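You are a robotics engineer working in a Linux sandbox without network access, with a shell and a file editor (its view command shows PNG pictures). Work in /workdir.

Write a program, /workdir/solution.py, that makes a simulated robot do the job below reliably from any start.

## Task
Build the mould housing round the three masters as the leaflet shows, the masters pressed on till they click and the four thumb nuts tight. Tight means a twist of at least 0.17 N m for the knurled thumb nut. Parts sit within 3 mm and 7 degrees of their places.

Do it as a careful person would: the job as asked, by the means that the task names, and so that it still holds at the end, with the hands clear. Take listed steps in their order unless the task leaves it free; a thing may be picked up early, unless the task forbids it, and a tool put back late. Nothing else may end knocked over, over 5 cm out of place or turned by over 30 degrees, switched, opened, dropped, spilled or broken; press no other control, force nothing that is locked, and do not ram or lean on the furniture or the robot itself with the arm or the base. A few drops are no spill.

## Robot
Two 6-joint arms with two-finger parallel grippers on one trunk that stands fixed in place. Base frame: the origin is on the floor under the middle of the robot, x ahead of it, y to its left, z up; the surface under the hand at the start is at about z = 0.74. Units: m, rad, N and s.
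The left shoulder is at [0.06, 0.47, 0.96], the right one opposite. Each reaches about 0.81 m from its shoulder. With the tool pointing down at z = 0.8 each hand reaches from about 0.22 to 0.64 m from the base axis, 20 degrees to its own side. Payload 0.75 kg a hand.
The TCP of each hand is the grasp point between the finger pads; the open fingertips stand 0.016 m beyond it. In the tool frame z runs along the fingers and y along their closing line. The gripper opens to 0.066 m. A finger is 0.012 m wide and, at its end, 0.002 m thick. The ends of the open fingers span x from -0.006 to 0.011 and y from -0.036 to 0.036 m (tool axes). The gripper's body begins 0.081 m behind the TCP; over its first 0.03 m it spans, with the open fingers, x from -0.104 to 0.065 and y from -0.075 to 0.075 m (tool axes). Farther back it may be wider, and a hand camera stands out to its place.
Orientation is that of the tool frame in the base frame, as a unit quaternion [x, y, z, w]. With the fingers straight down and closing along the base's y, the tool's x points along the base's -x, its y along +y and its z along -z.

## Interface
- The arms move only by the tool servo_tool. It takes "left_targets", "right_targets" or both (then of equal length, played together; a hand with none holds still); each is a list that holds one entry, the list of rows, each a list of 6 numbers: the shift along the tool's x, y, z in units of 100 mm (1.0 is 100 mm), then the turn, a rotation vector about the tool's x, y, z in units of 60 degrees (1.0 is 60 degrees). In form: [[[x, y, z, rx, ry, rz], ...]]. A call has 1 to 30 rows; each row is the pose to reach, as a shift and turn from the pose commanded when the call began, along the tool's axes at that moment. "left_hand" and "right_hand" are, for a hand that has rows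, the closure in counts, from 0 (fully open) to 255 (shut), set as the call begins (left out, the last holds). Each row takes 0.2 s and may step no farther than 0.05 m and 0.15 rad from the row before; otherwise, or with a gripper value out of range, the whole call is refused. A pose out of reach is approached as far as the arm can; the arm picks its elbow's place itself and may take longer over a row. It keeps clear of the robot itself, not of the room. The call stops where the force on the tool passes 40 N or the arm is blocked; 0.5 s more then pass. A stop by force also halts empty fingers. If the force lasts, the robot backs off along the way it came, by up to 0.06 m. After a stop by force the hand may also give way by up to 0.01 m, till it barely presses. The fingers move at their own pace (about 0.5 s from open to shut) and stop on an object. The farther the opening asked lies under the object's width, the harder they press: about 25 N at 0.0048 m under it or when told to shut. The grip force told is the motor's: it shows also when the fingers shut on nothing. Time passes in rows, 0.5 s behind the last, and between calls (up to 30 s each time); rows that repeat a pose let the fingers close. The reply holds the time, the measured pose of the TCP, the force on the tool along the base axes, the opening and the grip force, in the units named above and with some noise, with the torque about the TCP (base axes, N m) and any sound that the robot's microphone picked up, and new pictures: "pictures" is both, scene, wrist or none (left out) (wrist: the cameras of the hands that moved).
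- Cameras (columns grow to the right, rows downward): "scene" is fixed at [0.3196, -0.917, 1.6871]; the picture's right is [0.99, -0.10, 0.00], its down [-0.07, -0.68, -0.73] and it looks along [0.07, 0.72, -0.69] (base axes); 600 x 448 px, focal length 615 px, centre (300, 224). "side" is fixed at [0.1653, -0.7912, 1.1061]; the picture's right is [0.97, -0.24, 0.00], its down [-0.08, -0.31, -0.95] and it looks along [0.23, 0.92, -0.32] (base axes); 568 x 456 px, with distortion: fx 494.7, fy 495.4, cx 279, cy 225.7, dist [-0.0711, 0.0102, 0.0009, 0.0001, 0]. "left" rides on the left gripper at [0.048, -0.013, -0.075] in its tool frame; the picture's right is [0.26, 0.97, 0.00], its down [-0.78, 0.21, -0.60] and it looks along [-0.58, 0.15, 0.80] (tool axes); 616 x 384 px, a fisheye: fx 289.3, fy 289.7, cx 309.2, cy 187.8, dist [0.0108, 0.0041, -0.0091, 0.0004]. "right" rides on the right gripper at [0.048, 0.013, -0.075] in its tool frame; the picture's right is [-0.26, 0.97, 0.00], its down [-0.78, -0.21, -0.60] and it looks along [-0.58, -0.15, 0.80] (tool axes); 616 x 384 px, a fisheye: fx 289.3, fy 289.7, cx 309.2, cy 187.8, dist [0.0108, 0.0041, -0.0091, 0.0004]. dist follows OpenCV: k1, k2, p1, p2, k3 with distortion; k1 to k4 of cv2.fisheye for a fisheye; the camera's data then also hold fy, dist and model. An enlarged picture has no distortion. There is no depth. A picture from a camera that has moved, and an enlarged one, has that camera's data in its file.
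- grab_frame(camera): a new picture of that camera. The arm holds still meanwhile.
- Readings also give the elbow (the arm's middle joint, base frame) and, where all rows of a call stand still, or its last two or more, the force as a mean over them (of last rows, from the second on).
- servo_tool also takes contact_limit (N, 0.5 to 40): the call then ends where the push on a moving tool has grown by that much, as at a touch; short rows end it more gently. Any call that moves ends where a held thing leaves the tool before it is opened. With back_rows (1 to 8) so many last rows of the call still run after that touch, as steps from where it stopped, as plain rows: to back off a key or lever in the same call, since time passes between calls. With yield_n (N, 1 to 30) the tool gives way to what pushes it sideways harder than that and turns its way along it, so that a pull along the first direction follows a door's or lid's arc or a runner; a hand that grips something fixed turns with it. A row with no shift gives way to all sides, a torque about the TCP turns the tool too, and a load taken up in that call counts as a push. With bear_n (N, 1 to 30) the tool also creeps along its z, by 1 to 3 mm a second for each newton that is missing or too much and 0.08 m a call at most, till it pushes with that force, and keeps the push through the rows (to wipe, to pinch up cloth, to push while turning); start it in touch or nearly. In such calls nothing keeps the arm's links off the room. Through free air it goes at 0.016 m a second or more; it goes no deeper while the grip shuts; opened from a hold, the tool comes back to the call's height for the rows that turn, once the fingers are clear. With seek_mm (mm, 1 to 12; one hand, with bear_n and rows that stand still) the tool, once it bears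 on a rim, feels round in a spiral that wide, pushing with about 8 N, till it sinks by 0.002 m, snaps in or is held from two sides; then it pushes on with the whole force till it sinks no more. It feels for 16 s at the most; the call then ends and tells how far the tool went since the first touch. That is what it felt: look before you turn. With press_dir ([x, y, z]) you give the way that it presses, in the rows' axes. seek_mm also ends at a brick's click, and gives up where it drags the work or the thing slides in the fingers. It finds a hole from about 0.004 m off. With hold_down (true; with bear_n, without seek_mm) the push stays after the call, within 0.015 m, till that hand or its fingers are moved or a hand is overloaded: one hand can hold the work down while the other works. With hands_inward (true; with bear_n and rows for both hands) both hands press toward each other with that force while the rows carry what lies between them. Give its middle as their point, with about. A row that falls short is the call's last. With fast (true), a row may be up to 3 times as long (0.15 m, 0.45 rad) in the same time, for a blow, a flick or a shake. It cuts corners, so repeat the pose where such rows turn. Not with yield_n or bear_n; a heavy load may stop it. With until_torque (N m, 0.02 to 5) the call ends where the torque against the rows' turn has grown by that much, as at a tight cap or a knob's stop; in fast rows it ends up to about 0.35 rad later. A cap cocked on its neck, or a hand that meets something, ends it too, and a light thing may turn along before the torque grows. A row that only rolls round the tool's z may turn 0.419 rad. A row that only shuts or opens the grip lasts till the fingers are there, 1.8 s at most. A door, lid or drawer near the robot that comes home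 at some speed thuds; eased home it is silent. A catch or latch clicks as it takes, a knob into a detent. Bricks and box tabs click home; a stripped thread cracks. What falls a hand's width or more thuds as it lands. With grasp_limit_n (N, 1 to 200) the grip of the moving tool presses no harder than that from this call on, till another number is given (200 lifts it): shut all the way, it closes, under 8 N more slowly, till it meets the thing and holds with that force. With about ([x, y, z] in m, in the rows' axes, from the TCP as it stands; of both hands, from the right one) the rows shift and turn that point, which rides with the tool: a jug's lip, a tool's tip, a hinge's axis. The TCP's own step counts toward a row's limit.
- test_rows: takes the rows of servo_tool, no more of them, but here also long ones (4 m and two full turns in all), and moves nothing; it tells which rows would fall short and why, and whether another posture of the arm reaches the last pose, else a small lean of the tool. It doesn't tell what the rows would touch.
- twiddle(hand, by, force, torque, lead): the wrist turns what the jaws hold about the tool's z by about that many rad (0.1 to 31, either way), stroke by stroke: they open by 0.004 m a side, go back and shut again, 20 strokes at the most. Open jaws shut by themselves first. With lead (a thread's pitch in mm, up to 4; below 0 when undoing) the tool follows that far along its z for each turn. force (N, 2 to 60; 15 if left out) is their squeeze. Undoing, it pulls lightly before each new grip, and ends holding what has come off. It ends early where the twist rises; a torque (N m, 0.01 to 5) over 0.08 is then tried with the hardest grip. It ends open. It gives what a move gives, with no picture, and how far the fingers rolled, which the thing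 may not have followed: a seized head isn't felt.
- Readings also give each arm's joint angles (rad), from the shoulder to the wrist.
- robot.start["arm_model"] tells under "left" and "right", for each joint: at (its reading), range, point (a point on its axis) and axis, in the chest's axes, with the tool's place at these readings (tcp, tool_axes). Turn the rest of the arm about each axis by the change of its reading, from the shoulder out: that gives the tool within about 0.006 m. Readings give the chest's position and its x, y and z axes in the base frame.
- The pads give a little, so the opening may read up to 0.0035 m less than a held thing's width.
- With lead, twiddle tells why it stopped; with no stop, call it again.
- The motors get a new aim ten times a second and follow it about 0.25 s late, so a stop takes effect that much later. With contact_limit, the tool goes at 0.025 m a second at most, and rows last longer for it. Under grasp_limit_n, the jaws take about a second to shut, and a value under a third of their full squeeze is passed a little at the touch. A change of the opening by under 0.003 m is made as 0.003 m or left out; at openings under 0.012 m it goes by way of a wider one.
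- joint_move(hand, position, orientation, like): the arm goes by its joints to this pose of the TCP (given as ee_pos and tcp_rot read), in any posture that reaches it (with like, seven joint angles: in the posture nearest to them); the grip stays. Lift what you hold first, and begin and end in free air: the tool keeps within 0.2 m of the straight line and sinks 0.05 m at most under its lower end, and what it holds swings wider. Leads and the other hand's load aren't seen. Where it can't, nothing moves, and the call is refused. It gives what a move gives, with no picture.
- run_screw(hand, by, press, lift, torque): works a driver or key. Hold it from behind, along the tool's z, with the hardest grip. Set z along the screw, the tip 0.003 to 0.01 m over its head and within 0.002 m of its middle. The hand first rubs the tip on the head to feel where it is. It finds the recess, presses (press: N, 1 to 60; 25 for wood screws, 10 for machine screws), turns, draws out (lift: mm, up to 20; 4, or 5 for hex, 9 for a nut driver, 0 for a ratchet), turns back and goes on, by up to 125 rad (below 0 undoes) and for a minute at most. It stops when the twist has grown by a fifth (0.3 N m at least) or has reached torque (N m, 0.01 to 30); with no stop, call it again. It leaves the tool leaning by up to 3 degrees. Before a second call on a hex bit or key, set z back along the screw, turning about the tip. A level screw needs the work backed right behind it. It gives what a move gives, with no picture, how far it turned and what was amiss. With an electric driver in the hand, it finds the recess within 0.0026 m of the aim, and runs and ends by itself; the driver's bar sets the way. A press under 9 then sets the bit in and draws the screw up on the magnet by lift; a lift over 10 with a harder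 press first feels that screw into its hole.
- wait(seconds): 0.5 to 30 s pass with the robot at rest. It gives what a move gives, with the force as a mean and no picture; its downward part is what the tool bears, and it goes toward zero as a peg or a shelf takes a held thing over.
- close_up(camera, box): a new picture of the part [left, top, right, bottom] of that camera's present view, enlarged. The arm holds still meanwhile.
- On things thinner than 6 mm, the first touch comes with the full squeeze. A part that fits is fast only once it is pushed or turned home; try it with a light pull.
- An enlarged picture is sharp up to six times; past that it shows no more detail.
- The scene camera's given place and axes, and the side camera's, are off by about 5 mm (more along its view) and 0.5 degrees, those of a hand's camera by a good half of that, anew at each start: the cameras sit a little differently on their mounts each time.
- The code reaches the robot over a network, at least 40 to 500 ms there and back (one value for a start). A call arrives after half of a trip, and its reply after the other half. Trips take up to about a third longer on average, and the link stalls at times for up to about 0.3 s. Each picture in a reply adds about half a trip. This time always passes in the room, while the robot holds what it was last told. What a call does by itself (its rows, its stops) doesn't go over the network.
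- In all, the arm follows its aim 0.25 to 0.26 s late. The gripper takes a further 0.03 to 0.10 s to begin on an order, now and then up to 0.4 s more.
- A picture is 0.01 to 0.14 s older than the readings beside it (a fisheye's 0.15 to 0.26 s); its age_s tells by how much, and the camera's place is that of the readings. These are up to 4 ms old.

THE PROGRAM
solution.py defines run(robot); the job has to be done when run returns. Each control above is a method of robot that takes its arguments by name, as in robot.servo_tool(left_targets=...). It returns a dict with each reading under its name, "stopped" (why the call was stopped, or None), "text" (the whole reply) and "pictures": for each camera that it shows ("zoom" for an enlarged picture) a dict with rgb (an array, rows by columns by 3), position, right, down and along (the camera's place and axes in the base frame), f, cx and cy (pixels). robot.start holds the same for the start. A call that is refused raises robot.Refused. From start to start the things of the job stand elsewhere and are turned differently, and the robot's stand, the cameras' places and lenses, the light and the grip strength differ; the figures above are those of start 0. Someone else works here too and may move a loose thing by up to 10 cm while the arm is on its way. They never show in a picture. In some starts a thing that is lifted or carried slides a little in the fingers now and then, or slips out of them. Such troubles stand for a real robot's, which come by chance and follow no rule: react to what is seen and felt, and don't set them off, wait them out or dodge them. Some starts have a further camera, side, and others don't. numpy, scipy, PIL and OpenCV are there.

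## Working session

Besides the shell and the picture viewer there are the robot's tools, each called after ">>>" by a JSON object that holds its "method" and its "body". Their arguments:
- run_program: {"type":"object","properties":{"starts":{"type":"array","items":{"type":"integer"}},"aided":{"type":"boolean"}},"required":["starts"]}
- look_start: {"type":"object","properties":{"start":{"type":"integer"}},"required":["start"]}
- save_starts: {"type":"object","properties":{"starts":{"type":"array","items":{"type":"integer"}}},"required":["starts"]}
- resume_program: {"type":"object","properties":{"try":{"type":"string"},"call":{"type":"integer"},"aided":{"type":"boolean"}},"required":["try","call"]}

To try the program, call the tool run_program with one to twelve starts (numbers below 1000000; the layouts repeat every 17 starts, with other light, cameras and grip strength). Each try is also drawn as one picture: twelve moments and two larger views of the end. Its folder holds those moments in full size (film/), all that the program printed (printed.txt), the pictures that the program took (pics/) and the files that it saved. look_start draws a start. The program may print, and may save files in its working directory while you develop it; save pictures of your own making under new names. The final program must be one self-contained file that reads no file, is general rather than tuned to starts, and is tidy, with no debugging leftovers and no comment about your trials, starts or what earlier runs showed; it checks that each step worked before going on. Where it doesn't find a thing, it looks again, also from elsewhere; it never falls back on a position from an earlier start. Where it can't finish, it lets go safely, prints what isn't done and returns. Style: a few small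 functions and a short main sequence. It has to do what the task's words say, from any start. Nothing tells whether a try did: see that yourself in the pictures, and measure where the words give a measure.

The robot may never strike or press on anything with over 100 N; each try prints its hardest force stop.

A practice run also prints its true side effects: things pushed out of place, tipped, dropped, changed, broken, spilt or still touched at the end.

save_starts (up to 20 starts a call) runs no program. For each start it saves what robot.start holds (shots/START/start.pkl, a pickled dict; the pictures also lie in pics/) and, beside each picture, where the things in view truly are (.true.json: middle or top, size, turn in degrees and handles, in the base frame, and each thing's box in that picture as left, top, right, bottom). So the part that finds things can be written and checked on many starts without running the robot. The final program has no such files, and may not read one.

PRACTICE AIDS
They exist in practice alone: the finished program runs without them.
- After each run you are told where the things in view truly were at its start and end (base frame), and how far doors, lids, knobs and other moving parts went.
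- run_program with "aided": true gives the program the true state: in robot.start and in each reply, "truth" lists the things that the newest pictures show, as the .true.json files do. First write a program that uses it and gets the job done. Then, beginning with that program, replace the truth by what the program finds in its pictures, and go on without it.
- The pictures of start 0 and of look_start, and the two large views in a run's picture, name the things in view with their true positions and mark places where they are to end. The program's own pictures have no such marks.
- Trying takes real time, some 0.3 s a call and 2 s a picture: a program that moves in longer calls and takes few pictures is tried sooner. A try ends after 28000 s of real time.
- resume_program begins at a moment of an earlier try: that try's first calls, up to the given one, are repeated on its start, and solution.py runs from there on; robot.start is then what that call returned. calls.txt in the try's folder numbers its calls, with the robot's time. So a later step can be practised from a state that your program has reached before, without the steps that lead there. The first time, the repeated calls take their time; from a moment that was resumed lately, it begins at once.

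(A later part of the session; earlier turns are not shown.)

```bash
cd /workdir; cat src/k_nuts.py src/m_main.py exp/lib.py
```

```text
# ---------------------------------------------------------------- screwing the nuts down

PITCH, NUT_SEAT, FRAME_TOP, NUT_OPENING = 0.8 * MM, 57.5 * MM, 51 * MM, 38 * MM
TIGHT, WRIST_FRICTION, HOLD_DOWN, TURN = 0.17, 0.11, 20, 2 * np.pi


def longest_run(flags):
    edges = np.flatnonzero(np.diff(np.r_[0, flags, 0])).reshape(-1, 2)
    return slice(*max(edges, key=np.ptp, default=(0, 0)))


def stroke_arc(bench, arm, thing, step=2.5 * DEG):
    """The best clockwise sweep of grasps round a nut's axis: the first grasp, from the nut's middle, and the angle."""
    relief, seated, options = bench.relief(thing), shift(*thing.T[:2, 3], bench.plate[2, 3] + NUT_SEAT), []
    for grasp, _, _ in grasps(0, [(0, 0, 0.5)], (0, 15, 25, 35, 42, 48, 54)):
        lean = round(np.arccos(min(-grasp[2, 2], 1)) / DEG)
        arc = rot_z(-np.arange(0, 2 * TURN, step)) @ grasp @ shift(0 if lean else 3 * MM)
        joints = arm.joints(seated @ arc)
        fine = (arm.slack(seated @ arc) > 0.04) & (arm.slack(shift(z=25 * MM) @ seated @ arc) > 0) & (joints[:, 2] > 0.5)
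        fine[1:] &= abs(np.diff(joints, axis=0)).max(1) < 3.3 * step
        fine[fine] = relief.room(shift(z=-1.5 * MM) @ seated @ arc[fine], hand_points(19)) == 3
        run = longest_run(fine)
        spare = max(run.stop - run.start - 1 - int(168 * DEG / step), 0)
        span = (run.stop - run.start - 1 - spare) * step
        options.append((span * np.exp(-lean / 60), arc[run.start + spare // 2], span))
    _, first, span = best_of(options)
    if span < 15 * DEG:
        raise Trouble("the " + arm.name + " hand cannot turn the nut")
    return first, span


def hold_down(bench, arm, sweep):
    """Press the housing onto the board with the shut fingers on the frame, clear of the other hand's sweep."""
    poses, costs = prodding(arm, bench.relief(), apply(bench.plate, (0, 72 * MM * arm.side, FRAME_TOP)), (15, 30, 45, 55))
    poses, costs = poses[np.isfinite(costs)], costs[np.isfinite(costs)]
    spare = np.min([hand_gap(T, 19, poses) for T in sweep], 0, initial=60 * MM) - 20 * MM
    if not (spare > 0).any():
        raise Trouble("the " + arm.name + " hand cannot hold the housing down")
    approach = Approach(arm, poses[np.argmin(costs + 30 * MM / np.maximum(spare, 1e-9))])
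    travel(bench, arm, shift(z=25 * MM) @ approach.goal, 0)
    approach.swoop(0)
    approach.push(-HOLD_DOWN * UP, 5)
    debug_step(approach, "hold")
    if arm.load < HOLD_DOWN / 2 or approach.height < -7 * MM:
        raise Trouble("the " + arm.name + " hand misses the frame")
    return approach


class Strokes:
    """One hand at a nut on its stud: it grips, turns along an arc, lets go and goes back."""

    def __init__(self, bench, arm, slot):
        self.bench, self.arm, self.slot, self.thing = bench, arm, slot, slot.thing
        self.first, self.span = stroke_arc(bench, arm, slot.thing)
        self.at, self.count, self.idle = self.span / 2, 0, [WRIST_FRICTION] * 2
        self.pace = np.clip(5 / max(np.hypot(*self.first[:2, 2]), 0.1), 7.6, 23) * DEG

    def pose(self, at):
        return pose(self.thing.T[:3, 3]) @ rot_z(-at) @ self.first

    def look(self):
        if not sight(self.bench, self.arm, self.thing, doubt((2.5, 2.5, 0.7), (0.3, 0.3, 0.01))):
            raise Trouble("the nut is not seen on its stud")

    def arrive(self):
        look_at_slot(self.bench, self.arm, self.slot)
        self.look()
        if not sits(self.bench, self.thing, self.slot):
            raise Trouble("the nut is beside its stud")
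        approach = Approach(self.arm, self.pose(self.at))
        approach.swoop(10 * MM)
        approach.sink(0.5 * MM, 4 * MM)

    def move(self, end, opening=None):
        """Go to a place on the arc; if the grip is to change, the fingers first get time for that."""
        stops = np.linspace(self.at, end, int(abs(end - self.at) / self.pace) + 2)
        fast, self.at = abs(stops[1] - stops[0]) > 8 * DEG, end
        stops = np.r_[stops[:1].repeat(0 if opening is None else 2), stops[1:]]
        if not self.arm.follow(self.pose(stops), opening, free=bool(opening), fast=fast):
            raise Trouble("the " + self.arm.name + " arm was stopped at the nut")

    def regrip(self):
        self.move(0, NUT_OPENING)
        if self.count % max(round(TURN / self.span), 2) == 0:
            self.look()
        approach, self.count = Approach(self.arm, self.pose(0)), self.count + 1
        debug_step(approach, "regrip")
        if approach.height < -3 * MM:
            approach.climb(-2.5 * MM)
        if approach.height > 2.5 * MM:
            approach.sink(1 * MM)
        approach.line_up(2 * MM, 2)

    def turn(self, angle):
        """Turn the nut on; gives the twist that then works against the turn, beyond the friction of the joints."""
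        if not self.count or self.at > self.span - 4 * DEG or Approach(self.arm, self.pose(self.at)).stray > 4.5 * MM:
            self.regrip()
        angle = min(angle, self.span - self.at)
        self.move(self.at + angle, None if self.at else 0)
        if self.arm.width < 19 * MM:
            raise Trouble("the " + self.arm.name + " hand has lost the nut")
        self.slot.turned += angle
        self.thing.T = shift(z=-angle * PITCH / TURN * (self.slot.turned < 6 * TURN)) @ self.thing.T
        moment = self.arm.reply[self.arm.name + "_moment"][2]
        if self.slot.turned < 5 * TURN:
            self.idle.append(moment)
        debug_turn(self)
        return moment - np.median(self.idle)

    def tighten(self):
        """Whole strokes while the nut is far from the frame, shorter ones then, and small ones once it bears."""
        while self.slot.turned + self.span < 5.3 * TURN:
            self.turn(self.span)
        twists, efforts, limit = [], 0, max(self.slot.turned, 5 * TURN) + 4 * TURN
        while self.slot.turned < limit and efforts < 60:
            bears = max(twists[-7:], default=0) > 0.09
            twists.append(self.turn((9 if bears else 43) * DEG))
            efforts += bears
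            wanted = TIGHT + 0.07 * np.clip(1.5 - efforts / 20, 0, 1)
            if twists[-1] >= wanted and max(twists[:-1], default=0) >= wanted - 0.04:
                debug_wrench(self, twists)
                return
        raise Trouble("the nut does not get tight")

    def leave(self):
        self.arm.follow(self.arm.tool[None], NUT_OPENING, 2)
        Approach(self.arm, self.arm.tool).swoop(25 * MM)


def screw_down(bench, slot):
    """With the other hand holding the housing, run a nut down and tighten it."""
    arm = bench.arms[int(slot.T[1, 3] < 0)]
    strokes = Strokes(bench, arm, slot)
    park(bench, bench.other(arm))
    travel(bench, arm, shift(z=25 * MM) @ strokes.pose(strokes.at), NUT_OPENING)
    holder = hold_down(bench, bench.other(arm), strokes.pose(np.linspace(0, strokes.span, 16)))
    strokes.arrive()
    strokes.tighten()
    strokes.leave()
    strokes.look()
    holder.ease()
    holder.swoop(25 * MM)


# ---------------------------------------------------------------- the job

def get_ready(bench):
    """Find the base plate, calibrate both arms on it and find all the parts."""
    left, right = bench.arms
    park(bench, right)
    bench.calibration = Calibration(bench.arms, find_plate(bench, left))
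    bench.board = bench.plate = bench.calibration.plate
    for arm in bench.arms:
        park(bench, bench.other(arm))
        calibrate(bench, arm)
    take_stock(bench)


def loose(bench, kind):
    return [thing for thing in bench.things if thing.kind is kind and thing.slot is None]


def fit_between_posts(bench, slot):
    """Set a wall's slot midway between its two posts as they truly stand."""
    posts = apply(inv(bench.plate), [thing.T[:3, 3] for thing in bench.things if thing.kind is POST])
    ends = apply(slot.T, np.outer((1, -1), (0, slot.kind.half[1], 0)))
    a, b = posts[np.linalg.norm(posts - ends[:, None], axis=2).argmin(1)]
    slot.T = shift(*(a + b)[:2] / 2, slot.T[2, 3]) @ rot_z(np.arctan2(*(a - b)[1::-1]) - np.pi / 2)


def move_aside(bench, thing):
    """Lay a part down somewhere else, where it is in nobody's way and easy to take."""
    plan = Plan(bench, thing, next(slot for slot in bench.slots[::-1] if slot.kind is thing.kind), detour=True)
    cost, arm, *grasp = plan.first_grasp()
    debug_plan(thing, cost, arm, *grasp)
    if cost < np.inf:
        pick(bench, arm, thing, *grasp)
        put_down(bench, arm, plan.next_move(arm)[1])
    return cost < np.inf


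def fetch_early(bench):
    """Bring forward the parts that the growing housing would shut off from the hands."""
    for thing in loose(bench, POST) + loose(bench, NUT):
        if thing.T[0, 3] < bench.plate[0, 3] - 0.06 or gap(thing.T, bench.plate)[0] > 0.2:
            continue
        last = max(k for k, slot in enumerate(bench.slots) if slot.kind is thing.kind)
        to_come = [Thing(slot.kind, bench.plate @ slot.T) for slot in bench.slots[:last] if slot.thing is None]
        now, later = (pick_costs(bench, bench.relief(thing, also=also), thing).min() for also in ([], to_come))
        if later > now + 3:
            move_aside(bench, thing)


def make_room(bench, thing):
    """Move aside the loose neighbour that is most in the way of grasping a part; tells whether there was one."""
    near = [t for t in bench.things if t is not thing and t.slot is None and t.kind.topple and gap(t.T, thing.T)[0] < 0.15]
    near.sort(key=lambda t: -np.isfinite(pick_costs(bench, bench.relief(thing, t), thing)).sum())
    return any(move_aside(bench, t) for t in near[:2])


def carry(bench, thing, slot):
    """Take a part into its slot, gripping it anew on the way as often as it takes; gives the last approach."""
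    for _ in range(7):
        if not any(arm.held for arm in bench.arms):
            plan = Plan(bench, thing, slot)
            cost, arm, *grasp = plan.first_grasp()
            debug_plan(thing, cost, arm, *grasp)
            if cost == np.inf and make_room(bench, thing):
                continue
            if cost == np.inf:
                break
            pick(bench, arm, thing, *grasp)
        move, goal = plan.next_move(arm)
        debug_move(arm, move, goal)
        if move == "seat":
            return insert(bench, arm, slot, goal)
        if move == "pass":
            arm = hand_over(bench, arm, *goal)
        else:
            put_down(bench, arm, goal)
    raise Trouble("no way is found to take the " + thing.kind.name + " to its place")


def seat(bench, slot):
    """Put a part into its slot, let it go and see that it stays."""
    if not loose(bench, slot.kind):
        raise Trouble("no " + slot.kind.name + " is found")
    fetch_early(bench)
    things = loose(bench, slot.kind)
    thing = things[0] if len(things) == 1 else min(things, key=lambda thing: Plan(bench, thing, slot).first_grasp()[0])
    approach, slot.turned = carry(bench, thing, slot), 0
    if slot.kind in MASTERS:
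        push_till_click(bench, approach, 24)
    let_go(bench, approach.arm)
    if slot.kind is NUT:
        look_at_slot(bench, approach.arm, slot)
    seats = bench.plate @ slot.T @ thing.kind.likes
    thing.T = seats[gap(seats, thing.T)[1].argmin()]
    if not sight(bench, approach.arm, thing, doubt((1.2, 1.2, 0.8), (0.3, 0.3, 2))) or not sits(bench, thing, slot):
        raise Trouble("the " + slot.kind.name + " is not seen in its place")
    return thing


def fill(bench, slot):
    """One line of the leaflet: the part in its place and, if it is to be, pressed on or screwed tight."""
    if slot.kind in WALLS:
        fit_between_posts(bench, slot)
    slot.thing = next((thing for thing in loose(bench, slot.kind) if sits(bench, thing, slot)), None) or seat(bench, slot)
    slot.thing.slot = slot
    if slot.kind in MASTERS and not clicked(bench):
        press_home(bench, slot.thing)
        if not clicked(bench):
            raise Trouble("the " + slot.kind.name + " does not click")
    if slot.kind is NUT:
        screw_down(bench, slot)
    slot.done = True


def set_aside(bench, arm):
    """Lay what a hand still holds on the nearest free place that it can reach."""
    thing = arm.held
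    Approach(arm, arm.tool).climb(25 * MM)
    relief, level = bench.relief(thing), settled(bench, thing.kind, arm.tool @ arm.hold)
    level = pose((0, 0, level[2, 3] - apply(level, thing.kind.shape.corners)[:, 2].min()), level[:3, :3])
    poses = (free_spots(bench, relief)[:, None] @ rot_z(np.arange(24) * 15 * DEG) @ level).reshape(-1, 4, 4)
    costs = strain(arm, relief, poses @ inv(arm.hold), arm.width) + 9 * (relief.room(shift(z=MM) @ poses, thing.kind.shape.skin(4 * MM)) < 3)
    put_down(bench, arm, poses[costs.argmin()])


def free_hands(bench):
    """Let go of everything safely and take both hands out of the way."""
    for arm in sorted(bench.arms, key=lambda arm: -arm.width):
        if arm.holding:
            with contextlib.suppress(Trouble):
                set_aside(bench, arm)
        arm.held = None
        if gap(arm.tool, rest_pose(arm))[0] > 0.03:
            arm.grip(min(arm.width + 14 * MM, OPENING) if arm.width > MM else 0)
            arm.follow(arm.way(arm.tool, raised(arm, arm.tool, 0.06), 10 * MM), free=False)
    for arm in sorted(bench.arms, key=lambda arm: -arm.tool[2, 3]):
        park(bench, arm)


def persist(bench, step, *arguments, tries=5):
    """Do a step; after a mishap free the hands, look at everything anew and try again."""
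    for arm in bench.arms:
        arm.unlucky.clear()
    for attempt in range(tries):
        try:
            if attempt:
                free_hands(bench)
            if attempt and not bench.blind:
                take_stock(bench)
            return step(bench, *arguments)
        except (Trouble, bench.robot.Refused) as trouble:
            print("Mishap:", trouble)
            for arm in bench.arms:
                arm.unlucky.append(arm.tool)
            debug_trouble(bench)
    raise Trouble("too many mishaps")


def run(robot):
    bench = Bench(robot)
    try:
        persist(bench, get_ready, tries=3)
        for slot in bench.slots:
            persist(bench, fill, slot)
    except Trouble:
        print("Not done:", ", ".join(slot.kind.name for slot in bench.slots if not slot.done))
    with contextlib.suppress(Trouble):
        persist(bench, free_hands, tries=2)


import pickle, time, os, traceback
np.set_printoptions(precision=1,suppress=True,linewidth=200)
KINDS={'egg':EGG,'cone':CONE,'crystal':CRYSTAL,'post':POST,'long':LONG_WALL,'short':SHORT_WALL,'frame':FRAME,'nut':NUT}
def v6(T): return to_vector(T)*([1000]*3+[1/DEG]*3)
class Counted:
    def __init__(s,robot,n=0): s.r,s.n,s.start,s.Refused=robot,n,robot.start,robot.Refused; s.t=robot.start['time']; s.truth=None
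    def __getattr__(s,k):
        f=getattr(s.r,k)
        def g(**kw):
            s.n+=1; r=f(**kw); s.t=r.get('time',s.t)
            if r.get('stopped'): log('   STOP',k,r['stopped'],[l for l in r['text'].split('\n') if not l.startswith(('left_','right_','chest','time','left joints','right joints'))])
            for l in r['text'].split('\n'):
                if l.startswith('heard'): log('   ',l)
            return r
        return g
BENCH=[None]; _init=Bench.__init__
def init(self,robot): _init(self,robot); BENCH[0]=self
Bench.__init__=init
ROB=[None]; LOG=open('log.txt','w',buffering=1)
def log(*a): print('[%d %.0f]'%(ROB[0].n,ROB[0].t),*a,file=LOG)
def save_state(bench,slots,f):
    pickle.dump(dict(n=bench.robot.n,plate=bench.plate,droop=[a.droop for a in bench.arms],mounts=[(a.mount,a.bias) for a in bench.arms],cal=(bench.calibration.x,bench.calibration.eyes,bench.calibration.sightings),arms=[(a.errors,a.eye,a.aim,a.hold,bench.things.index(a.held) if a.held else None) for a in bench.arms],
      things=[(t.kind.name,t.T,None if t.slot is None else slots.index(t.slot)) for t in bench.things],slots=[(s.T,s.done) for s in slots],pics={k:v for k,v in bench.robot.start['pictures'].items() if k in('left','right')}),open(f,'wb'))
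def load_state(robot,f):
    S=pickle.load(open(f,'rb')); robot.start['pictures']=S['pics']; robot.n=S.get('n',0); b=Bench(robot); b.blind=False; slots=b.slots
    b.calibration=Calibration(b.arms,np.eye(4)); b.calibration.x,b.calibration.eyes,b.calibration.sightings=S['cal']
    b.board=b.calibration.plate; b.plate=S.get('plate',b.board)
    for s,(T,d) in zip(slots,S.get('slots',[])): s.T,s.done=T,d
    for a,d in zip(b.arms,S.get('droop',[])): a.droop=d
    for a,d in zip(b.arms,S.get('mounts',[])): a.mount,a.bias=d
    for n,T,sl in S['things']:
        t=Thing([k for k in KINDS.values() if k.name==n][0],T); b.things.append(t)
        if sl is not None: t.slot=slots[sl]; slots[sl].thing=t
    for a,(e,eye,aim,hold,k) in zip(b.arms,S['arms']): a.errors,a.eye,a.aim,a.hold=e,eye,aim,hold; a.held=None if k is None else b.things[k]; a.adrift=False
    return b,slots
NS=[0]
def snap(view,items=(),tag=''):
    im=view.rgb[...,::-1].copy()
    for k,(shape,T) in enumerate(items):
        e,at,n=visible_edges(view,shape,T,[x for x in items if x[1] is not T],limit=1500)
        for p in at: cv2.circle(im,(int(p[0]*16),int(p[1]*16)),10,[(255,0,255),(0,255,255),(255,255,0)][k%3],-1,cv2.LINE_AA,4)
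    cv2.putText(im,tag,(5,18),0,.6,(0,0,255),2); NS[0]+=1; cv2.imwrite('s%03d.jpg'%NS[0],im)
def rel(bench,T):
    R=inv(bench.board)@T; return np.r_[R[:3,3]*1000,np.arccos(np.clip(R[2,2],-1,1))/DEG,np.arctan2(*(R[1::-1,2] if abs(R[2,2])<.9 else R[1::-1,0]))/DEG]
def err(arm,T): return np.r_[(arm.tool[:3,3]-T[:3,3])*1000,v6(arm.tool@inv(T))[3:]]
def truth(bench,thing):
    tr=bench.robot.grab_frame(camera='scene').get('truth') or []
    key=[n for n,v in KINDS.items() if v is thing.kind][0]; c=[t for t in tr if key in t['name']]
    if not c: return None
    P=np.round((bench.board[:3,3]-(.47,.04,.763))/.05)*.05+(.47,.04,.763)
    t=min(c,key=lambda t:np.linalg.norm(t['centre']-P-rel(bench,thing.T)[:3]*MM))
    return np.r_[(t['centre']-P)*1000,t['tilt'],t['yaw']]
OBS=[]
def keep(view): return {k:v for k,v in vars(view).items() if k not in('screens','slopes')}
def debug_fit(bench,arm,view,thing,fit):
    tag='%d %s %s'%(NS[0]+1,thing.kind.name,'held' if arm.held is thing else '')
    snap(view,[(thing.kind.shape,fit.T)],tag); log('  ',tag,'fit',rel(bench,fit.T),'sup %.2f'%fit.support,fit.count,'change',v6(inv(thing.T)@fit.T))
    pickle.dump(dict(kind=thing.kind.name,T=fit.T,T0=thing.T,held=arm.held is thing,view=keep(view),width=arm.width,tool=arm.tool,plate=bench.plate,things=[(t.kind.name,t.T) for t in bench.things if t is not thing],board=bench.board),open('o%03d.pkl'%NS[0],'wb'))
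def debug_plate(bench,view,fit,covers,shape):
    sc=view.screens; view.screens=sc+covers; snap(view,[(shape,fit.T)],'%d plate'%(NS[0]+1)); view.screens=sc; log('  ',NS[0],'plate' if shape is PLATE else 'byframe',rel(bench,fit.T),'sup %.2f'%fit.support,fit.count)
def debug_step(ap,tag): (steplog if tag=='regrip' else log)('    %s h %.1f stray %.2f load %.1f w %.1f'%(tag,ap.height*1000,ap.stray*1000,ap.arm.load,ap.arm.width*1000))
STEPS=open('steps.txt','w',buffering=1)
def steplog(s): print('[%d]'%ROB[0].n,s,file=STEPS)
_step=Approach.step
def step(self,rise,gain=.6):
    _step(self,rise,gain); a=self.arm; steplog('%s dz %.1f h %.1f miss %s rot %s load %.1f w %.1f'%(a.name[0],rise*1000,self.height*1000,(apply(a.tool,self.focus)-apply(self.goal,self.focus))[:2]*1000,v6(a.tool@inv(self.goal))[3:],a.load,a.width*1000))
Approach.step=step
def debug_turn(s):
    a=s.arm; r=a.reply; M=np.array(r[a.name+'_moment']); o=s.bench.other(a).name
    steplog('   turn %.0f at %.0f %s Mv %.2f w %.1f ff %.0f F %s hold %.0f'%(s.slot.turned/DEG,s.at/DEG,err(a,s.pose(s.at)),M[2],a.width*1000,r[a.name+'_finger_force'],np.array(r[a.name+'_force']),r[o+'_force'][2]))
def debug_wrench(s,tw): log('   TIGHT idle %.3f:'%np.median(s.idle),' '.join('%.0f'%(100*t) for t in tw),'turned %.0f'%(s.slot.turned/DEG),s.arm.name,'span %.0f'%(s.span/DEG),'lean %.0f'%(np.arccos(min(-s.first[2,2],1))/DEG))
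def debug_stock(bench,survey):
    log('STOCK',len(survey.views),'views; missing',[(k.name,missing(bench,k)) for k in KIT if missing(bench,k)],'cpu %.0f'%time.process_time())
    log('   '+'; '.join('%s %s'%(t.kind.name,rel(bench,t.T).round().astype(int).tolist()) for t in bench.things if t.slot is None))
    pickle.dump(dict(views=[keep(w)|dict(tool=w.screens[0][1]) for w in survey.views],board=bench.board,plate=bench.plate,things=[(t.kind.name,t.T,t.slot is not None) for t in bench.things]),open('survey%d.pkl'%bench.robot.n,'wb'))
def debug_plan(thing,cost,arm,skew,like,number): log(' plan',thing.kind.name,rel(BENCH[0],thing.T).round(),'skew %.0f'%(skew/DEG) if skew else '','cost %.1f'%cost,arm.name,'angle %.0f w %.0f'%(np.arccos(-thing.kind.grasps[number][2,2])/DEG,thing.kind.widths[number]/MM),'cpu %.0f'%time.process_time())
def debug_move(arm,move,goal): goal=goal[0] if move=='pass' else goal; log('  ',move,arm.name,'lean %.0f'%(np.arccos(np.clip(-(goal@inv(arm.hold))[2,2],-1,1))/DEG),v6(goal)[:3])
def debug_trouble(bench):
    log('TROUBLE',' < '.join('%s:%d'%(f.name,f.lineno) for f in traceback.extract_tb(sys.exc_info()[2])[::-1]),sys.exc_info()[1]); TROUBLES.append(1)
    if len(TROUBLES)>MAXTROUBLE: raise SystemError('enough')
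import sys
TROUBLES=[]; MAXTROUBLE=8; RESUME=None; LAST=99
def run(robot):
    robot=ROB[0]=Counted(robot); k=-1
    try:
        if RESUME: bench,slots=load_state(robot,'/workdir/runs/'+RESUME.replace('#',os.getcwd().split('start')[-1].split('_')[0].split('/')[0]))
        else:
            bench=Bench(robot); slots=bench.slots; persist(bench,get_ready,tries=3); C=bench.calibration; log('plate',v6(bench.plate),'res %.2f'%np.std(C.misses(C.x)[31:]))
        for k,slot in enumerate(slots):
            if k>LAST: break
            if slot.done: continue
            save_state(bench,slots,'state%d.pkl'%k); log('=== slot',k,slot.kind.name)
            persist(bench,fill,slot)
        save_state(bench,slots,'state%d.pkl'%(k+(k<=LAST)))
        persist(bench,free_hands,tries=2); log('DONE'); print('DONE')
    except (Trouble,SystemError) as e:
        log('GAVE UP',e); print('GAVE UP at',k)
        with contextlib.suppress(Trouble): free_hands(bench)
    print('calls',robot.n,'time %.0f'%robot.t,'cpu %.0f'%time.process_time())
```

```bash
cd /workdir; cat src/j_hands.py
```

```text
# ---------------------------------------------------------------- fine motions

class Approach:
    """Toward a goal along a line in short steps, steered by the readings so that given points keep to that line."""

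    EASE = np.array([1.3, 2, 3, 10, 10, 12]) * 1e-3

    def __init__(self, arm, goal, points=(FINGERTIP,), axis=UP):
        self.arm, self.goal, self.points, self.axis = arm, goal, np.array(points), axis
        self.focus, self.at_ease = self.points.mean(0), None
        self.across = np.eye(3) - np.outer(axis, axis)

    @property
    def miss(self):
        return (apply(self.goal, self.focus) - apply(self.arm.tool, self.focus)) @ self.across

    @property
    def height(self):
        return (apply(self.arm.tool, self.focus) - apply(self.goal, self.focus)) @ self.axis

    @property
    def stray(self):
        return np.linalg.norm((apply(self.arm.tool, self.points) - apply(self.goal, self.points)) @ self.across, axis=1).max()

    @property
    def floor(self):
        """The lowest level, from just under the goal upward, that the joints allow."""
        levels = np.arange(-5, 20) * MM
        return levels[np.argmax(self.arm.slack(pose(np.outer(levels, self.axis)) @ self.goal) > 0.025)]

    @property
    def lag(self):
        return self.arm.joints(self.arm.target) - self.arm.joints(self.arm.tool)

    def command(self, changes):
        if not self.arm.drive(self.arm.joints(self.arm.target) + changes):
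            raise Trouble("the " + self.arm.name + " arm was stopped")

    def step(self, rise, gain=0.6):
        """Move along the line; sideways it is mostly the wrist that steers, as it has the least friction."""
        along, rates = np.eye(3) - self.across, self.arm.rates(self.focus)
        miss = np.r_[self.miss, to_vector(self.goal @ inv(self.arm.tool))[3:]]
        care = (np.kron(np.diag([1, 0]), self.across / (0.3 * MM) ** 2 + along / (2 * MM) ** 2)
                + np.kron(np.diag([0, 1]), self.across / (0.45 * DEG) ** 2 + along / (0.15 * DEG) ** 2))
        steer = np.linalg.solve(rates.T @ care @ rates + np.diag(self.EASE ** -2), rates.T @ care @ miss)
        self.command(gain * steer + np.linalg.solve(rates, np.r_[rise * self.axis, 0, 0, 0]))

    def push(self, force, rows=1):
        """Have the joints' springs add a force to what the hand bears on."""
        if self.at_ease is None:
            self.at_ease = self.lag
        self.command(np.outer(np.arange(1, rows + 1) / rows, force @ self.arm.rates(self.focus)[:3] / STIFFNESS))

    def ease(self):
        """Take the push off again, slowly."""
        if self.at_ease is not None:
            self.command(np.outer(np.linspace(0.2, 1, 5), self.at_ease - self.lag))
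        self.at_ease = None

    def swoop(self, level, opening=None):
        """Go to a level without steering."""
        end = pose(level * self.axis) @ self.goal
        count = int(max(gap(self.arm.tool, end) / np.array([10 * MM, 0.1]))) + 2
        if not self.arm.follow(between(self.arm.tool, end, np.arange(1, count + 1) / count), opening):
            raise Trouble("the " + self.arm.name + " arm was stopped")

    def sink(self, level, step=3 * MM, leeway=np.inf):
        """Go on to a level, pausing to line up when farther than leeway off; tells whether nothing was in the way."""
        mark, idle, pauses, free = self.height, 0, 8, np.clip(self.arm.load, 1.5, 4)
        while self.height > level + 0.7 * MM:
            touching = self.arm.load > free + 2
            pause = pauses > 0 and self.stray > leeway and not touching
            drop = 0 if pause else np.clip(self.height - level, 1.2 * MM, step)
            self.step(-drop, 0.2 if touching else 0.7 if pause else 0.6)
            idle, pauses = idle + drop, pauses - pause
            if self.height < mark - 0.8 * MM:
                mark, idle, free = self.height, 0, min(max(self.arm.load, 1.5), free + 0.5)
            if self.arm.load > free + 8 or idle > 5 * MM and self.arm.load > free + 3.5 or idle > 16 * MM:
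                self.step(idle + 2 * MM, 0)
                return False
        return True

    def line_up(self, tolerance, tries=7):
        for _ in range(tries):
            if self.stray < tolerance:
                break
            self.step(0, 0.7)

    def climb(self, level):
        for _ in range(20):
            if self.height > level:
                break
            self.step((8 if self.arm.load > -2 else 4.5) * MM)


# ---------------------------------------------------------------- picking and placing

def match(views, shape, T, spread, covers, turns):
    """Fit a shape near a pose, searching a little wider, and in these turns, if it does not match well at once."""
    fit = fit_pose(views, shape, T, spread, covers, (24, 14, 7, 4))
    if fit.support >= FAIR_MATCH:
        return fit
    variances, axes = np.linalg.eigh(spread[:3, :3])
    slides = np.mgrid[0:1, -8:9, -8:9].reshape(3, -1).T * 0.5 * np.sqrt(variances) @ (T[:3, :3] @ axes).T
    starts = [slid(views, shape, T @ turned, slides, 4, covers)[1] for turned in turns]
    fits = [fit_pose(views, shape, start, spread, covers, (14, 7, 4)) for start in starts]
    return best_of([(fit.support + 0.05, fit)] + [(other.support, other) for other in fits])[1]


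def sight(bench, arm, thing, spread, turns=(np.eye(4),)):
    """Refine a thing's pose in a new picture; tells whether it matched."""
    view = arm.look(thing.corners, 25)
    if arm.held is thing:
        thing.T = arm.tool @ arm.hold
    fit = match([view], thing.kind.shape, thing.T, spread, screens(bench, thing.T, thing), turns)
    debug_fit(bench, arm, view, thing, fit)
    if fit.support > GOOD_MATCH:
        thing.T = fit.T
    return fit.support > GOOD_MATCH


def sight_lying(bench, arm, thing):
    """Refine the pose of a thing that lies on the ground."""
    tilt = 1.5 if gap(settled(bench, thing.kind, thing.T), thing.T)[1] < 2 * DEG else 5
    turns = inv(thing.T) @ about(thing.T[:3, 3], rot_z(np.array([0, -15, 15, -30, 30]) * DEG)) @ thing.T
    if not sight(bench, arm, thing, seen_from(thing.T, doubt((3, 3, tilt / 2), (tilt, tilt, 5))), turns):
        raise Trouble("the " + thing.kind.name + " is not where it was")


def track_plate(bench, views, spread=2 * MM, turns=(np.eye(4),)):
    """Measure anew where the plate stands, as it can slide: by the frame once that is on, and then by itself."""
    fits, leeway = [], np.inf
    for frame in [thing for thing in bench.things if thing.kind is FRAME and thing.slot] + [None]:
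        shape, T = (FRAME.shape, frame.T) if frame else (PLATE, bench.plate)
        covers = [(thing.kind.shape, thing.T) for thing in bench.things if thing is not frame]
        fits.append(match(views, shape, T, doubt((spread / MM,) * 2 + (0.02,), (0.005, 0.005, spread / 3 / MM)), covers, turns))
        debug_plate(bench, views[0], fits[-1], covers, shape)
        if fits[-1].support > FAIR_MATCH and gap(fits[-1].T, T)[0] < leeway:
            bench.move_plate(fits[-1].T @ inv(T) @ bench.plate)
            spread, turns, leeway = 1.2 * MM, (), 2.4 * MM
    if max(fit.support for fit in fits) < GOOD_MATCH and fits[0].count > 40:
        raise Trouble("the base plate is not where it was")


def look_at_slot(bench, arm, slot):
    size = np.maximum(slot.kind.half[:2].max(), 35 * MM) / MM
    track_plate(bench, [arm.look(apply(bench.plate, slot.T[:3, 3]) + block((-size, size), (-size, size), (-35, 0)))])


def inspect(bench, arm):
    """Measure how the part sits in the fingers."""
    thing = arm.held
    thing.T = arm.tool @ arm.hold
    turns = inv(arm.hold) @ about(PINCH, rot_y(np.array([0, -10, 10, -20, 20, -32, 32]) * DEG)) @ arm.hold
    if not arm.holding or not sight(bench, arm, thing, seen_from(arm.hold, doubt((1.5, 0.4, 1.5), (1, 4, 1))), turns):
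        raise Trouble("the " + thing.kind.name + " is not seen in the hand")
    arm.hold = inv(arm.tool) @ thing.T


def close_on(arm, thing, like, number):
    """Shut the fingers on a thing, which comes to lie square and midway between them."""
    kind = thing.kind
    arm.grip(0)
    arm.grip(0)
    if abs(arm.width + 1.5 * MM - kind.widths[number]) > 3.5 * MM:
        raise Trouble("the fingers missed the " + kind.name)
    hold = inv(arm.tool) @ thing.T @ kind.likes[like]
    pinch = hold @ kind.grasps[number] @ pose(PINCH)
    squared = about(pinch[:3, 3], swing(pinch[:3, 1], (0, 1, 0)))
    arm.held, arm.hold = thing, shift(y=-pinch[1, 3]) @ squared @ hold


def pick(bench, arm, thing, skew, like, number):
    kind = thing.kind
    expected = thing.T @ kind.likes[like]
    park(bench, bench.other(arm))
    top = thing.corners[:, 2].max() - apply(expected @ kind.grasps[number], FINGERTIP)[2]
    travel(bench, arm, raised(arm, skewed(thing, expected @ kind.grasps[number], skew), top + 18 * MM), kind.widths[number] + 2 * SPARE)
    sight_lying(bench, arm, thing)
    like = gap(thing.T @ kind.likes, expected)[1].argmin()
    approach = Approach(arm, skewed(thing, thing.T @ kind.likes[like] @ kind.grasps[number], skew))
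    approach.swoop(top + 4 * MM)
    approach.sink(6 * MM, 6 * MM)
    approach.sink(0 if top > 4 * MM else -3 * MM)
    if approach.height > 3 * MM:
        approach.swoop(top + 18 * MM)
        raise Trouble("the fingers cannot get round the " + kind.name)
    approach.line_up(1.2 * MM, 3)
    close_on(arm, thing, like, number)
    approach.climb(14 * MM if kind in WALLS else 4 * MM)
    approach.swoop(35 * MM)
    inspect(bench, arm)


def let_go(bench, arm, spare=SPARE):
    """Open the fingers and draw them up clear of the part."""
    thing, approach = arm.held, Approach(arm, arm.tool)
    thing.T, arm.held = arm.tool @ arm.hold, None
    arm.follow(arm.tool[None], arm.width + 1.5 * MM + 2 * spare, 2)
    top = thing.corners[:, 2].max() - apply(arm.tool, FINGERTIP)[2]
    approach.climb(min(top, 12 * MM))
    approach.swoop(top + 20 * MM)


def bring(bench, arm, T):
    """Carry the part to a pose and see how it sits in the fingers."""
    travel(bench, arm, T @ inv(arm.hold))
    inspect(bench, arm)


def unveiling(arm, T, point):
    """A pose of the held part, moved aside as far as it takes for the camera to see a point past it."""
    camera = inv(arm.hold) @ arm.eye
    for U in pose(np.outer(np.arange(0, 36, 5) * MM, unit((T @ camera)[:3, 1] * (1, 1, 0)))) @ T:
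        if arm.slack(U @ inv(arm.hold)) > 0.02 and not arm.held.kind.shape.hides(camera[:3, 3], apply(inv(U), [point]), 3 * MM)[0]:
            return U
    return T


def lowering(arm, T):
    """The approach that takes the held part down to a pose, steered by its lowest points."""
    corners = arm.held.kind.shape.corners
    heights = apply(T, corners)[:, 2]
    return Approach(arm, T @ inv(arm.hold), apply(arm.hold, corners[heights < heights.min() + 2 * MM]))


def put_down(bench, arm, T):
    bring(bench, arm, shift(z=20 * MM) @ T)
    thing, approach = arm.held, lowering(arm, T)
    approach.swoop(7 * MM)
    approach.sink(-4 * MM)
    if approach.height > 5 * MM:
        raise Trouble("the " + thing.kind.name + " does not get down to the board")
    let_go(bench, arm)
    thing.T = settled(bench, thing.kind, thing.T)
    sight_lying(bench, arm, thing)


def hand_over(bench, giver, T, like, number):
    """Pass a wall to the other hand in the air."""
    taker, thing = bench.other(giver), giver.held
    grasp = thing.kind.likes[like] @ thing.kind.grasps[number]
    bring(bench, giver, T)
    travel(bench, taker, thing.T @ grasp @ shift(z=-45 * MM), 24 * MM)
    sight(bench, taker, thing, doubt(1.5, 1))
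    goal = thing.T @ grasp
    approach = Approach(taker, goal, axis=-goal[:3, 2])
    approach.swoop(8 * MM)
    approach.line_up(2 * MM, 3)
    approach.swoop(0)
    approach.line_up(1 * MM, 4)
    close_on(taker, thing, like, number)
    giver.held = None
    giver.grip(giver.width + 21 * MM)
    Approach(giver, giver.tool, axis=-giver.tool[:3, 2]).swoop(50 * MM)
    park(bench, giver)
    inspect(bench, taker)
    return taker


def on_stud(bench, arm, slot, leeway):
    """Whether the nut in the fingers is seen to sit on the tip of its stud."""
    look_at_slot(bench, arm, slot)
    inspect(bench, arm)
    offset = apply(inv(bench.plate), arm.held.T[:3, 3]) - slot.T[:3, 3]
    return np.hypot(*offset[:2]) < leeway and abs(offset[2]) < leeway + 0.5 * MM


def insert(bench, arm, slot, seat):
    """Lower the part into its slot, lifting it and aiming anew each time it catches."""
    bench.sounds.clear()
    nut = slot.kind is NUT
    for attempt in range(8):
        aside = rot_z(2.4 * attempt)[:3, 0] * 0.45 * MM * np.sqrt(max(attempt - 1, 0))
        above = shift(z=slot.entry + 20 * MM) @ bench.plate @ seat
        bring(bench, arm, unveiling(arm, above, apply(bench.plate, seat[:3, 3]) - 5 * MM * UP) if nut else above)
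        look_at_slot(bench, arm, slot)
        approach = lowering(arm, pose(aside) @ bench.plate @ seat)
        floor = approach.floor if slot.slide else -5 * MM
        approach.swoop(slot.entry + 10 * MM)
        approach.sink(slot.entry + 2.5 * MM, 2 * MM)
        approach.line_up(0.5 * MM)
        debug_step(approach, "gate")
        if approach.sink(slot.entry - (6 if nut else 4) * MM, 1.5 * MM, 0.8 * MM if nut else np.inf) and not nut:
            approach.sink(min(max(floor + 5 * MM, 6 * MM), slot.entry), 7 * MM)
            approach.sink(floor, 2.5 * MM)
        debug_step(approach, "end")
        if on_stud(bench, arm, slot, (1.3 + 0.2 * attempt) * MM) if nut else approach.height < floor + 7.2 * MM:
            return approach
        approach.climb(slot.entry + 3 * MM)
    raise Trouble("the " + slot.kind.name + " does not go in")


def clicked(bench):
    """Whether a master was heard to go home, and not to come off again."""
    return bench.sounds[-1:] in (["snap"], ["click"])


def push_till_click(bench, approach, most):
    """Push down harder and harder, and sideways against the way that the master tips, till it clicks or slips."""
    lowest = approach.height - 3 * MM
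    for _ in range(most // 4 + 3):
        if clicked(bench) or approach.height < lowest or np.linalg.norm(approach.miss) > 5 * MM:
            break
        approach.push(0.5 * approach.miss / MM - np.clip(most - approach.arm.load, 0, 4) * UP)
        debug_step(approach, "press")
    approach.ease()


def prodding(arm, relief, point, leans):
    """Poses of the shut hand with its tip on a point, and how badly each suits a push straight down."""
    turns = rot_z(np.arange(24)[:, None] * 15 * DEG) @ rot_y(np.pi + np.r_[0, leans, np.negative(leans)] * DEG)
    poses = pose(point) @ turns.reshape(-1, 4, 4) @ pose(-FINGERTIP)
    askew = abs(np.cross(unit((point - arm.shoulder) * (1, 1, 0)), poses[:, :3, 2])[:, 2])
    return poses, strain(arm, relief, shift(z=5 * MM) @ poses, 0) + 8 * askew


def press_home(bench, thing):
    """Press a master on with the shut fingers on its top."""
    kind, relief, top = thing.kind, bench.relief(thing), thing.kind.half[2] * UP
    poses, costs = map(np.array, zip(*(prodding(arm, relief, apply(thing.T, top), (10, 20, 30, 40)) for arm in bench.arms)))
    costs += 8 * (1 + poses[..., 2, 2]) + [np.dot((3, 0.15), gap(arm.tool, poses[0])) for arm in bench.arms]
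    side, number = np.unravel_index(costs.argmin(), costs.shape)
    arm, hold = bench.arms[side], pose(-apply(thing.T, top)) @ poses[side, number]
    park(bench, bench.other(arm))
    travel(bench, arm, shift(z=22 * MM) @ poses[side, number], 30 * MM)
    if not sight(bench, arm, thing, doubt((1.5, 1.5, 0.3), (1.5, 1.5, 0.01 if kind.round else 2))):
        raise Trouble("the " + kind.name + " is not seen on its peg")
    approach = Approach(arm, pose(apply(thing.T, top)) @ hold)
    approach.swoop(13 * MM, 0)
    approach.sink(5.5 * MM)
    approach.line_up(0.5 * MM, 4)
    approach.sink(-3 * MM, 2 * MM)
    push_till_click(bench, approach, 32)
    approach.climb(approach.height + 3 * MM)
    approach.swoop(25 * MM)
```

```bash
cd /workdir; cat src/g_bench.py src/f_scene.py
```

```text
# ---------------------------------------------------------------- moving about

class Bench:
    """The two arms and what is known of the things before them."""

    def __init__(self, robot):
        self.robot, self.sounds = robot, []
        self.arms = [Arm(robot, name, self.sounds) for name in ("left", "right")]
        self.things, self.slots, self.blind, self.calibration = [], leaflet(), True, None
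        self.board = self.plate = shift(0.47, 0, PLATE_HEIGHT)

    def move_plate(self, T):
        for thing in self.things:
            if thing.slot is not None:
                thing.T = tidied(T @ inv(self.plate) @ thing.T)
        self.plate = tidied(T)

    def other(self, arm):
        return self.arms[arm is self.arms[0]]

    def relief(self, *without, also=()):
        held = [arm.held for arm in self.arms]
        things = [thing for thing in self.things if thing not in without and thing not in held]
        return Relief(self.board, self.plate, things + list(also), self.leaflet_edge(), self.blind)

    def leaflet_edge(self):
        """How far the hands may go toward the leaflet, all along the board: farther where a part lies out there."""
        y = np.arange(-0.6, 0.6, 0.01)
        edge = np.full_like(y, LEAFLET_EDGE * MM)
        for thing in self.things:
            x, middle = apply(inv(self.board), thing.T[:3, 3])[:2]
            edge = np.maximum(edge, min(x + 0.035, 0.21) - 0.4 * np.maximum(abs(y - middle) - 0.03, 0))
        return y, edge


def screens(bench, T, thing=None):
    """What may hide a thing at a pose: the racks, other things close to it, and the fingers that hold it."""
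    near = [t for t in bench.things if t is not thing and np.linalg.norm(t.T[:3, 3] - T[:3, 3]) < 0.13]
    hands = [(arm.fingers, arm.tool) for arm in bench.arms if thing and arm.held is thing]
    return [(t.kind.shape, t.T) for t in near] + [(FITTINGS, bench.board)] + hands


def load_points(arm):
    points = hand_points(round(arm.width / 2 / MM))
    if arm.held is None:
        return points
    return np.r_[points, apply(arm.hold, arm.held.kind.shape.skin(4 * MM))]


def hand_gap(tool, half_opening, poses):
    """How far a hand at each of these poses stays from one at the tool's pose."""
    points = apply(inv(tool) @ poses, np.r_[PALM.skin(25 * MM), finger_shape(6).skin(20 * MM)])
    return np.minimum(PALM.distance(points), finger_shape(half_opening).distance(points)).min(-1)


def rest_pose(arm):
    return hand_down((0.22, 0.44 * arm.side, 1.0))


def raised(arm, T, height):
    """A pose this much higher, drawn in toward the shoulder as far as the arm's reach demands."""
    inward = unit((arm.shoulder - T[:3, 3]) * (1, 1, 0))
    poses = pose(height * UP + np.outer(np.arange(0, 0.1, 0.005), inward)) @ T
    return poses[np.argmax(arm.slack(poses) > 0.02)]


def route(bench, arm, goal):
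    """A clear way to a pose: straight by the joints, or over the top."""
    relief, points, start = bench.relief(), load_points(arm), arm.tool
    best, far = (0, None), np.hypot(*(goal - start)[:2, 3]) > 0.04
    least = [max(bench.board[2, 3] + LOOSE_TOP - apply(T, points)[:, 2].min(), 0) * far for T in (start, goal)]
    for rise, drop in np.add(sorted(itertools.product((0, 0.03, 0.06, 0.1, 0.16), repeat=2), key=sum), least):
        stops = [start] + [raised(arm, T, h) for T, h in ((start, rise), (goal, drop)) if h] + [goal]
        fine = np.concatenate([arm.way(a, b, 8 * MM, 0.05) for a, b in zip(stops, stops[1:])])
        room = relief.room(fine, points)
        inner = relief.room(shift(z=-10 * MM) @ fine, points)[4:-4]
        level = room.min() and room.min() + min(inner, default=3)
        if level > best[0]:
            best = level, stops
        if level >= min(room[0], room[-1]) + 3:
            break
    if not best[0]:
        raise Trouble("no clear way for the " + arm.name + " arm")
    return np.concatenate([arm.way(a, b) for a, b in zip(best[1], best[1][1:])])


def travel(bench, arm, goal, opening=None):
    if not arm.follow(route(bench, arm, goal), opening, 2) or gap(arm.tool, goal)[0] > 28 * MM:
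        raise Trouble("the " + arm.name + " arm was stopped on its way")


def park(bench, arm):
    if gap(arm.tool, rest_pose(arm))[0] > 0.03:
        travel(bench, arm, rest_pose(arm))
    if arm.adrift:
        arm.zero()


def viewpoints(bench, arm, point, distances, leans=(0, 20, 40)):
    """Poses within reach and clear of everything in which the camera sees a point just past the fingertips."""
    heading = np.arctan2(*(point - arm.shoulder)[1::-1])
    poses = np.array([hand_down((0, 0, 0), heading + roll * DEG, lean * DEG, heading + side * DEG)
                      for roll in range(-150, 151, 30) for lean in leans for side in (-50, 0, 50)[lean == 0:3 - (lean == 0)]])
    sight = unit(FINGERTIP - arm.eye[:3, 3])
    poses = np.concatenate([pose(point - apply(poses, arm.eye[:3, 3] + distance * sight)) @ poses for distance in distances])
    poses = poses[arm.slack(poses) > 0.08]
    return poses[bench.relief().room(shift(z=-10 * MM) @ poses, load_points(arm)) == 3]


def find_plate(bench, arm):
    """Look down from one place after another till the plate is seen, stripe and all."""
    for x, y, roll in [(0.3, 0.15, 0), (0.4, 0.2, -0.4), (0.28, 0.05, 0.3), (0.36, 0.33, -0.8), (0.42, 0.1, -1.2)]:
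        T = hand_down((x, y * arm.side, 1.06), roll * arm.side, 0.15, -0.7 * arm.side)
        if arm.slack(T) < 0:
            continue
        travel(bench, arm, T)
        view = arm.look()
        guess = spot_plate(view)
        fits = [sight_plate(view, guess @ rot_z(half_turn)) for half_turn in (0, np.pi)]
        stripes = [apply(fit.T, np.linspace((-62.5, -50, 0), (-62.5, 50, 0), 21) * MM) for fit in fits]
        reds = [(view.clear(s) & (tone_level(view.sample(view.pixels(s)), "red") > 30)).sum() for s in stripes]
        if max(reds) > 7 and fits[np.argmax(reds)].support > 0.55:
            return fits[np.argmax(reds)].T
    raise Trouble("the base plate is not found")


def calibrate(bench, arm, count=8):
    """Sight the plate from postures that differ as much as possible, and solve for the arm's errors."""
    poses = viewpoints(bench, arm, bench.plate[:3, 3], (0.21, 0.26), (0, 15, 30, 45))
    joints = arm.joints(poses) * (3, 3, 3, 2, 2, 1)
    chosen = [np.argmin(abs(joints[:, 5]))]
    while len(chosen) < count:
        chosen.append(np.linalg.norm(joints[:, None] - joints[chosen], axis=2).min(1).argmax())
    views = []
    for T in poses[sorted(chosen, key=lambda k: joints[k, 5])]:
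        travel(bench, arm, T)
        views.append(arm.look(apply(arm.tool, arm.fingers.corners[arm.fingers.corners[:, 2] > 0]), 35))
    fits = [sight_plate(view, bench.plate) for view in views]
    good = [(view, fit) for view, fit in zip(views, fits) if fit.support > 0.55]
    if len(good) < count / 2 + 1:
        raise Trouble("the plate is seen too seldom to calibrate the " + arm.name + " arm")
    for view, fit in good:
        bench.calibration.add(arm, view, fit)
    bench.calibration.eyes[bench.arms.index(arm)] = fit_fingers(arm, views[::3])
    bench.calibration.solve()
    bench.board = bench.plate = bench.calibration.plate


def overview(bench, arm, x, y, distance=0.3):
    """A wide picture round a place of the board, as much from above as the arm can."""
    poses = viewpoints(bench, arm, apply(bench.board, (x * MM, y * MM, -BOARD_DEPTH * MM)), (distance,), (0, 12, 24, 36))
    if not len(poses):
        return []
    cameras = poses @ arm.eye
    cost = 3 * cameras[:, 2, 2] + abs(cameras[:, 0, 0]) + 0.2 * abs(arm.joints(poses) - arm.joints(arm.tool)).max(1)
    travel(bench, arm, poses[cost.argmin()], OPENING)
    return [arm.look()]


# ---------------------------------------------------------------- the scene and what may hit what

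BOARD, TABLE_EDGE, LEAFLET_EDGE = (-185, 115, 340), -225, 160
RACKS = [(SHORT_WALL, -85), (SHORT_WALL, -30), (LONG_WALL, 25), (LONG_WALL, 80)]
RACK_Y, FRAME_REST = -225, (40, 230)
HOMES = [(FRAME, shift(*np.array([*FRAME_REST, 3]) * MM))] + [(kind, shift(x * MM, RACK_Y * MM, 10 * MM)) for kind, x in RACKS]
TALLEST, LOOSE_TOP = 70 * MM, 48 * MM
STAND_FRONT, STAND_TOP = 0.183, 0.846


def fittings_shape():
    """The wooden blocks that hold the walls and the rails under the frame, in the plate's axes."""
    blocks = [prism(oblong(4.7, 5.8), -BOARD_DEPTH, 0, (x + 7.2 * a, RACK_Y + 0.72 * b * kind.half[1] / MM))
              for kind, x in RACKS for a in (1, -1) for b in (1, -1)]
    rails = [prism(oblong(60, 6), -BOARD_DEPTH, 0, np.add(FRAME_REST, (0, y))) for y in (40, -40)]
    return Shape([], blocks + rails)


FITTINGS = fittings_shape()
STUD_GUARDS = Shape([], [prism(circle(6, 12), STUD_TOP - 1, STUD_TOP, at) for at in STUDS])


class Thing:
    def __init__(self, kind, T):
        self.kind, self.T, self.slot = kind, T, None

    @property
    def corners(self):
        return apply(self.T, self.kind.shape.corners)


def ground_height(x, y):
    """Height of the board or the table at places given in the plate's axes."""
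    on_board = (x > BOARD[0] * MM) & (x < BOARD[1] * MM) & (abs(y) < BOARD[2] * MM)
    return -np.where(on_board, BOARD_DEPTH, TABLE_DEPTH) * MM


class Relief:
    """A height map of everything in the way, widened by each of a few margins."""

    LOW, SIZE, MARGINS = np.array([-0.45, -0.6]), (850, 1200), (1, 3, 7)

    def __init__(self, board, plate, things, leaflet_edge, blind):
        self.back = inv(board)
        x, y = np.ix_(*(low + np.arange(n) * MM for low, n in zip(self.LOW, self.SIZE)))
        self.heights = np.float32(ground_height(x, y))
        for shape, T in [(PLATE, plate), (FITTINGS, board)] + [(thing.kind.shape, thing.T) for thing in things]:
            self.stamp(apply(self.back @ T, shape.skin(0.7 * MM)))
        self.ground = self.heights.copy()
        self.stamp(apply(self.back @ plate, STUD_GUARDS.skin(0.7 * MM)))
        if blind:
            self.heights[:] = TALLEST + 20 * MM
        stand = board[0, 0] * x + board[0, 1] * y + board[0, 3] < STAND_FRONT
        self.heights[stand] = np.maximum(self.heights[stand], STAND_TOP - board[2, 3])
        self.heights = np.maximum(self.heights, np.float32(2.5 * (x - np.interp(y, *leaflet_edge)) - TABLE_DEPTH * MM))
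        discs = [cv2.getStructuringElement(cv2.MORPH_ELLIPSE, (2 * m + 1,) * 2) for m in self.MARGINS]
        self.maps = [cv2.dilate(self.heights, disc) for disc in discs]

    def cells(self, points):
        cells = ((points[..., :2] - self.LOW) / MM + 0.5).astype(np.int32)
        return np.clip(cells[..., 0], 0, self.SIZE[0] - 1), np.clip(cells[..., 1], 0, self.SIZE[1] - 1)

    def stamp(self, points):
        np.maximum.at(self.heights, self.cells(points), np.float32(points[:, 2]))

    def dropped(self, shape, T):
        """A pose moved up or down till the shape lies on what is under it."""
        points = apply(self.back @ T, shape.skin(3 * MM))
        return shift(z=np.sort(self.ground[self.cells(points)] - points[:, 2])[-4]) @ T

    def room(self, poses, points):
        """For each pose, with how many of the margins the points that ride on it stay clear."""
        levels, points = [np.zeros(0, int)], np.float32(points)
        for k in range(0, len(poses), 200):
            moved = apply(np.float32(self.back @ poses[k:k + 200]), points)
            which, low = np.nonzero((moved[..., 2] < TALLEST + 21 * MM) | (moved[..., 0] > LEAFLET_EDGE * MM))
            cells, height = self.cells(moved[which, low]), moved[which, low, 2]
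            levels.append(sum(np.bincount(which, height <= heights[cells], len(moved)) == 0 for heights in self.maps))
        return np.concatenate(levels)


@functools.cache
def hand_points(half_opening):
    """Points on the hand, those of the palm set out a little, and between fingers that are wide apart."""
    palm = [solid.skin(step * MM) for solid, step in zip(PALM.solids, (10, 8, 10, 30))]
    palm = [points + 3 * MM * unit(points - solid.middle) for points, solid in zip(palm, PALM.solids)]
    fingers = [solid.skin(step * MM) for solid, step in zip(finger_shape(half_opening).solids, (4, 8, 12) * 2)]
    gaps = [block((-x, x), (0,), (z,)) for x, z in ((16, -25), (23, -41), (30, -58)) if half_opening > 14]
    return np.concatenate(fingers + gaps + palm)
```

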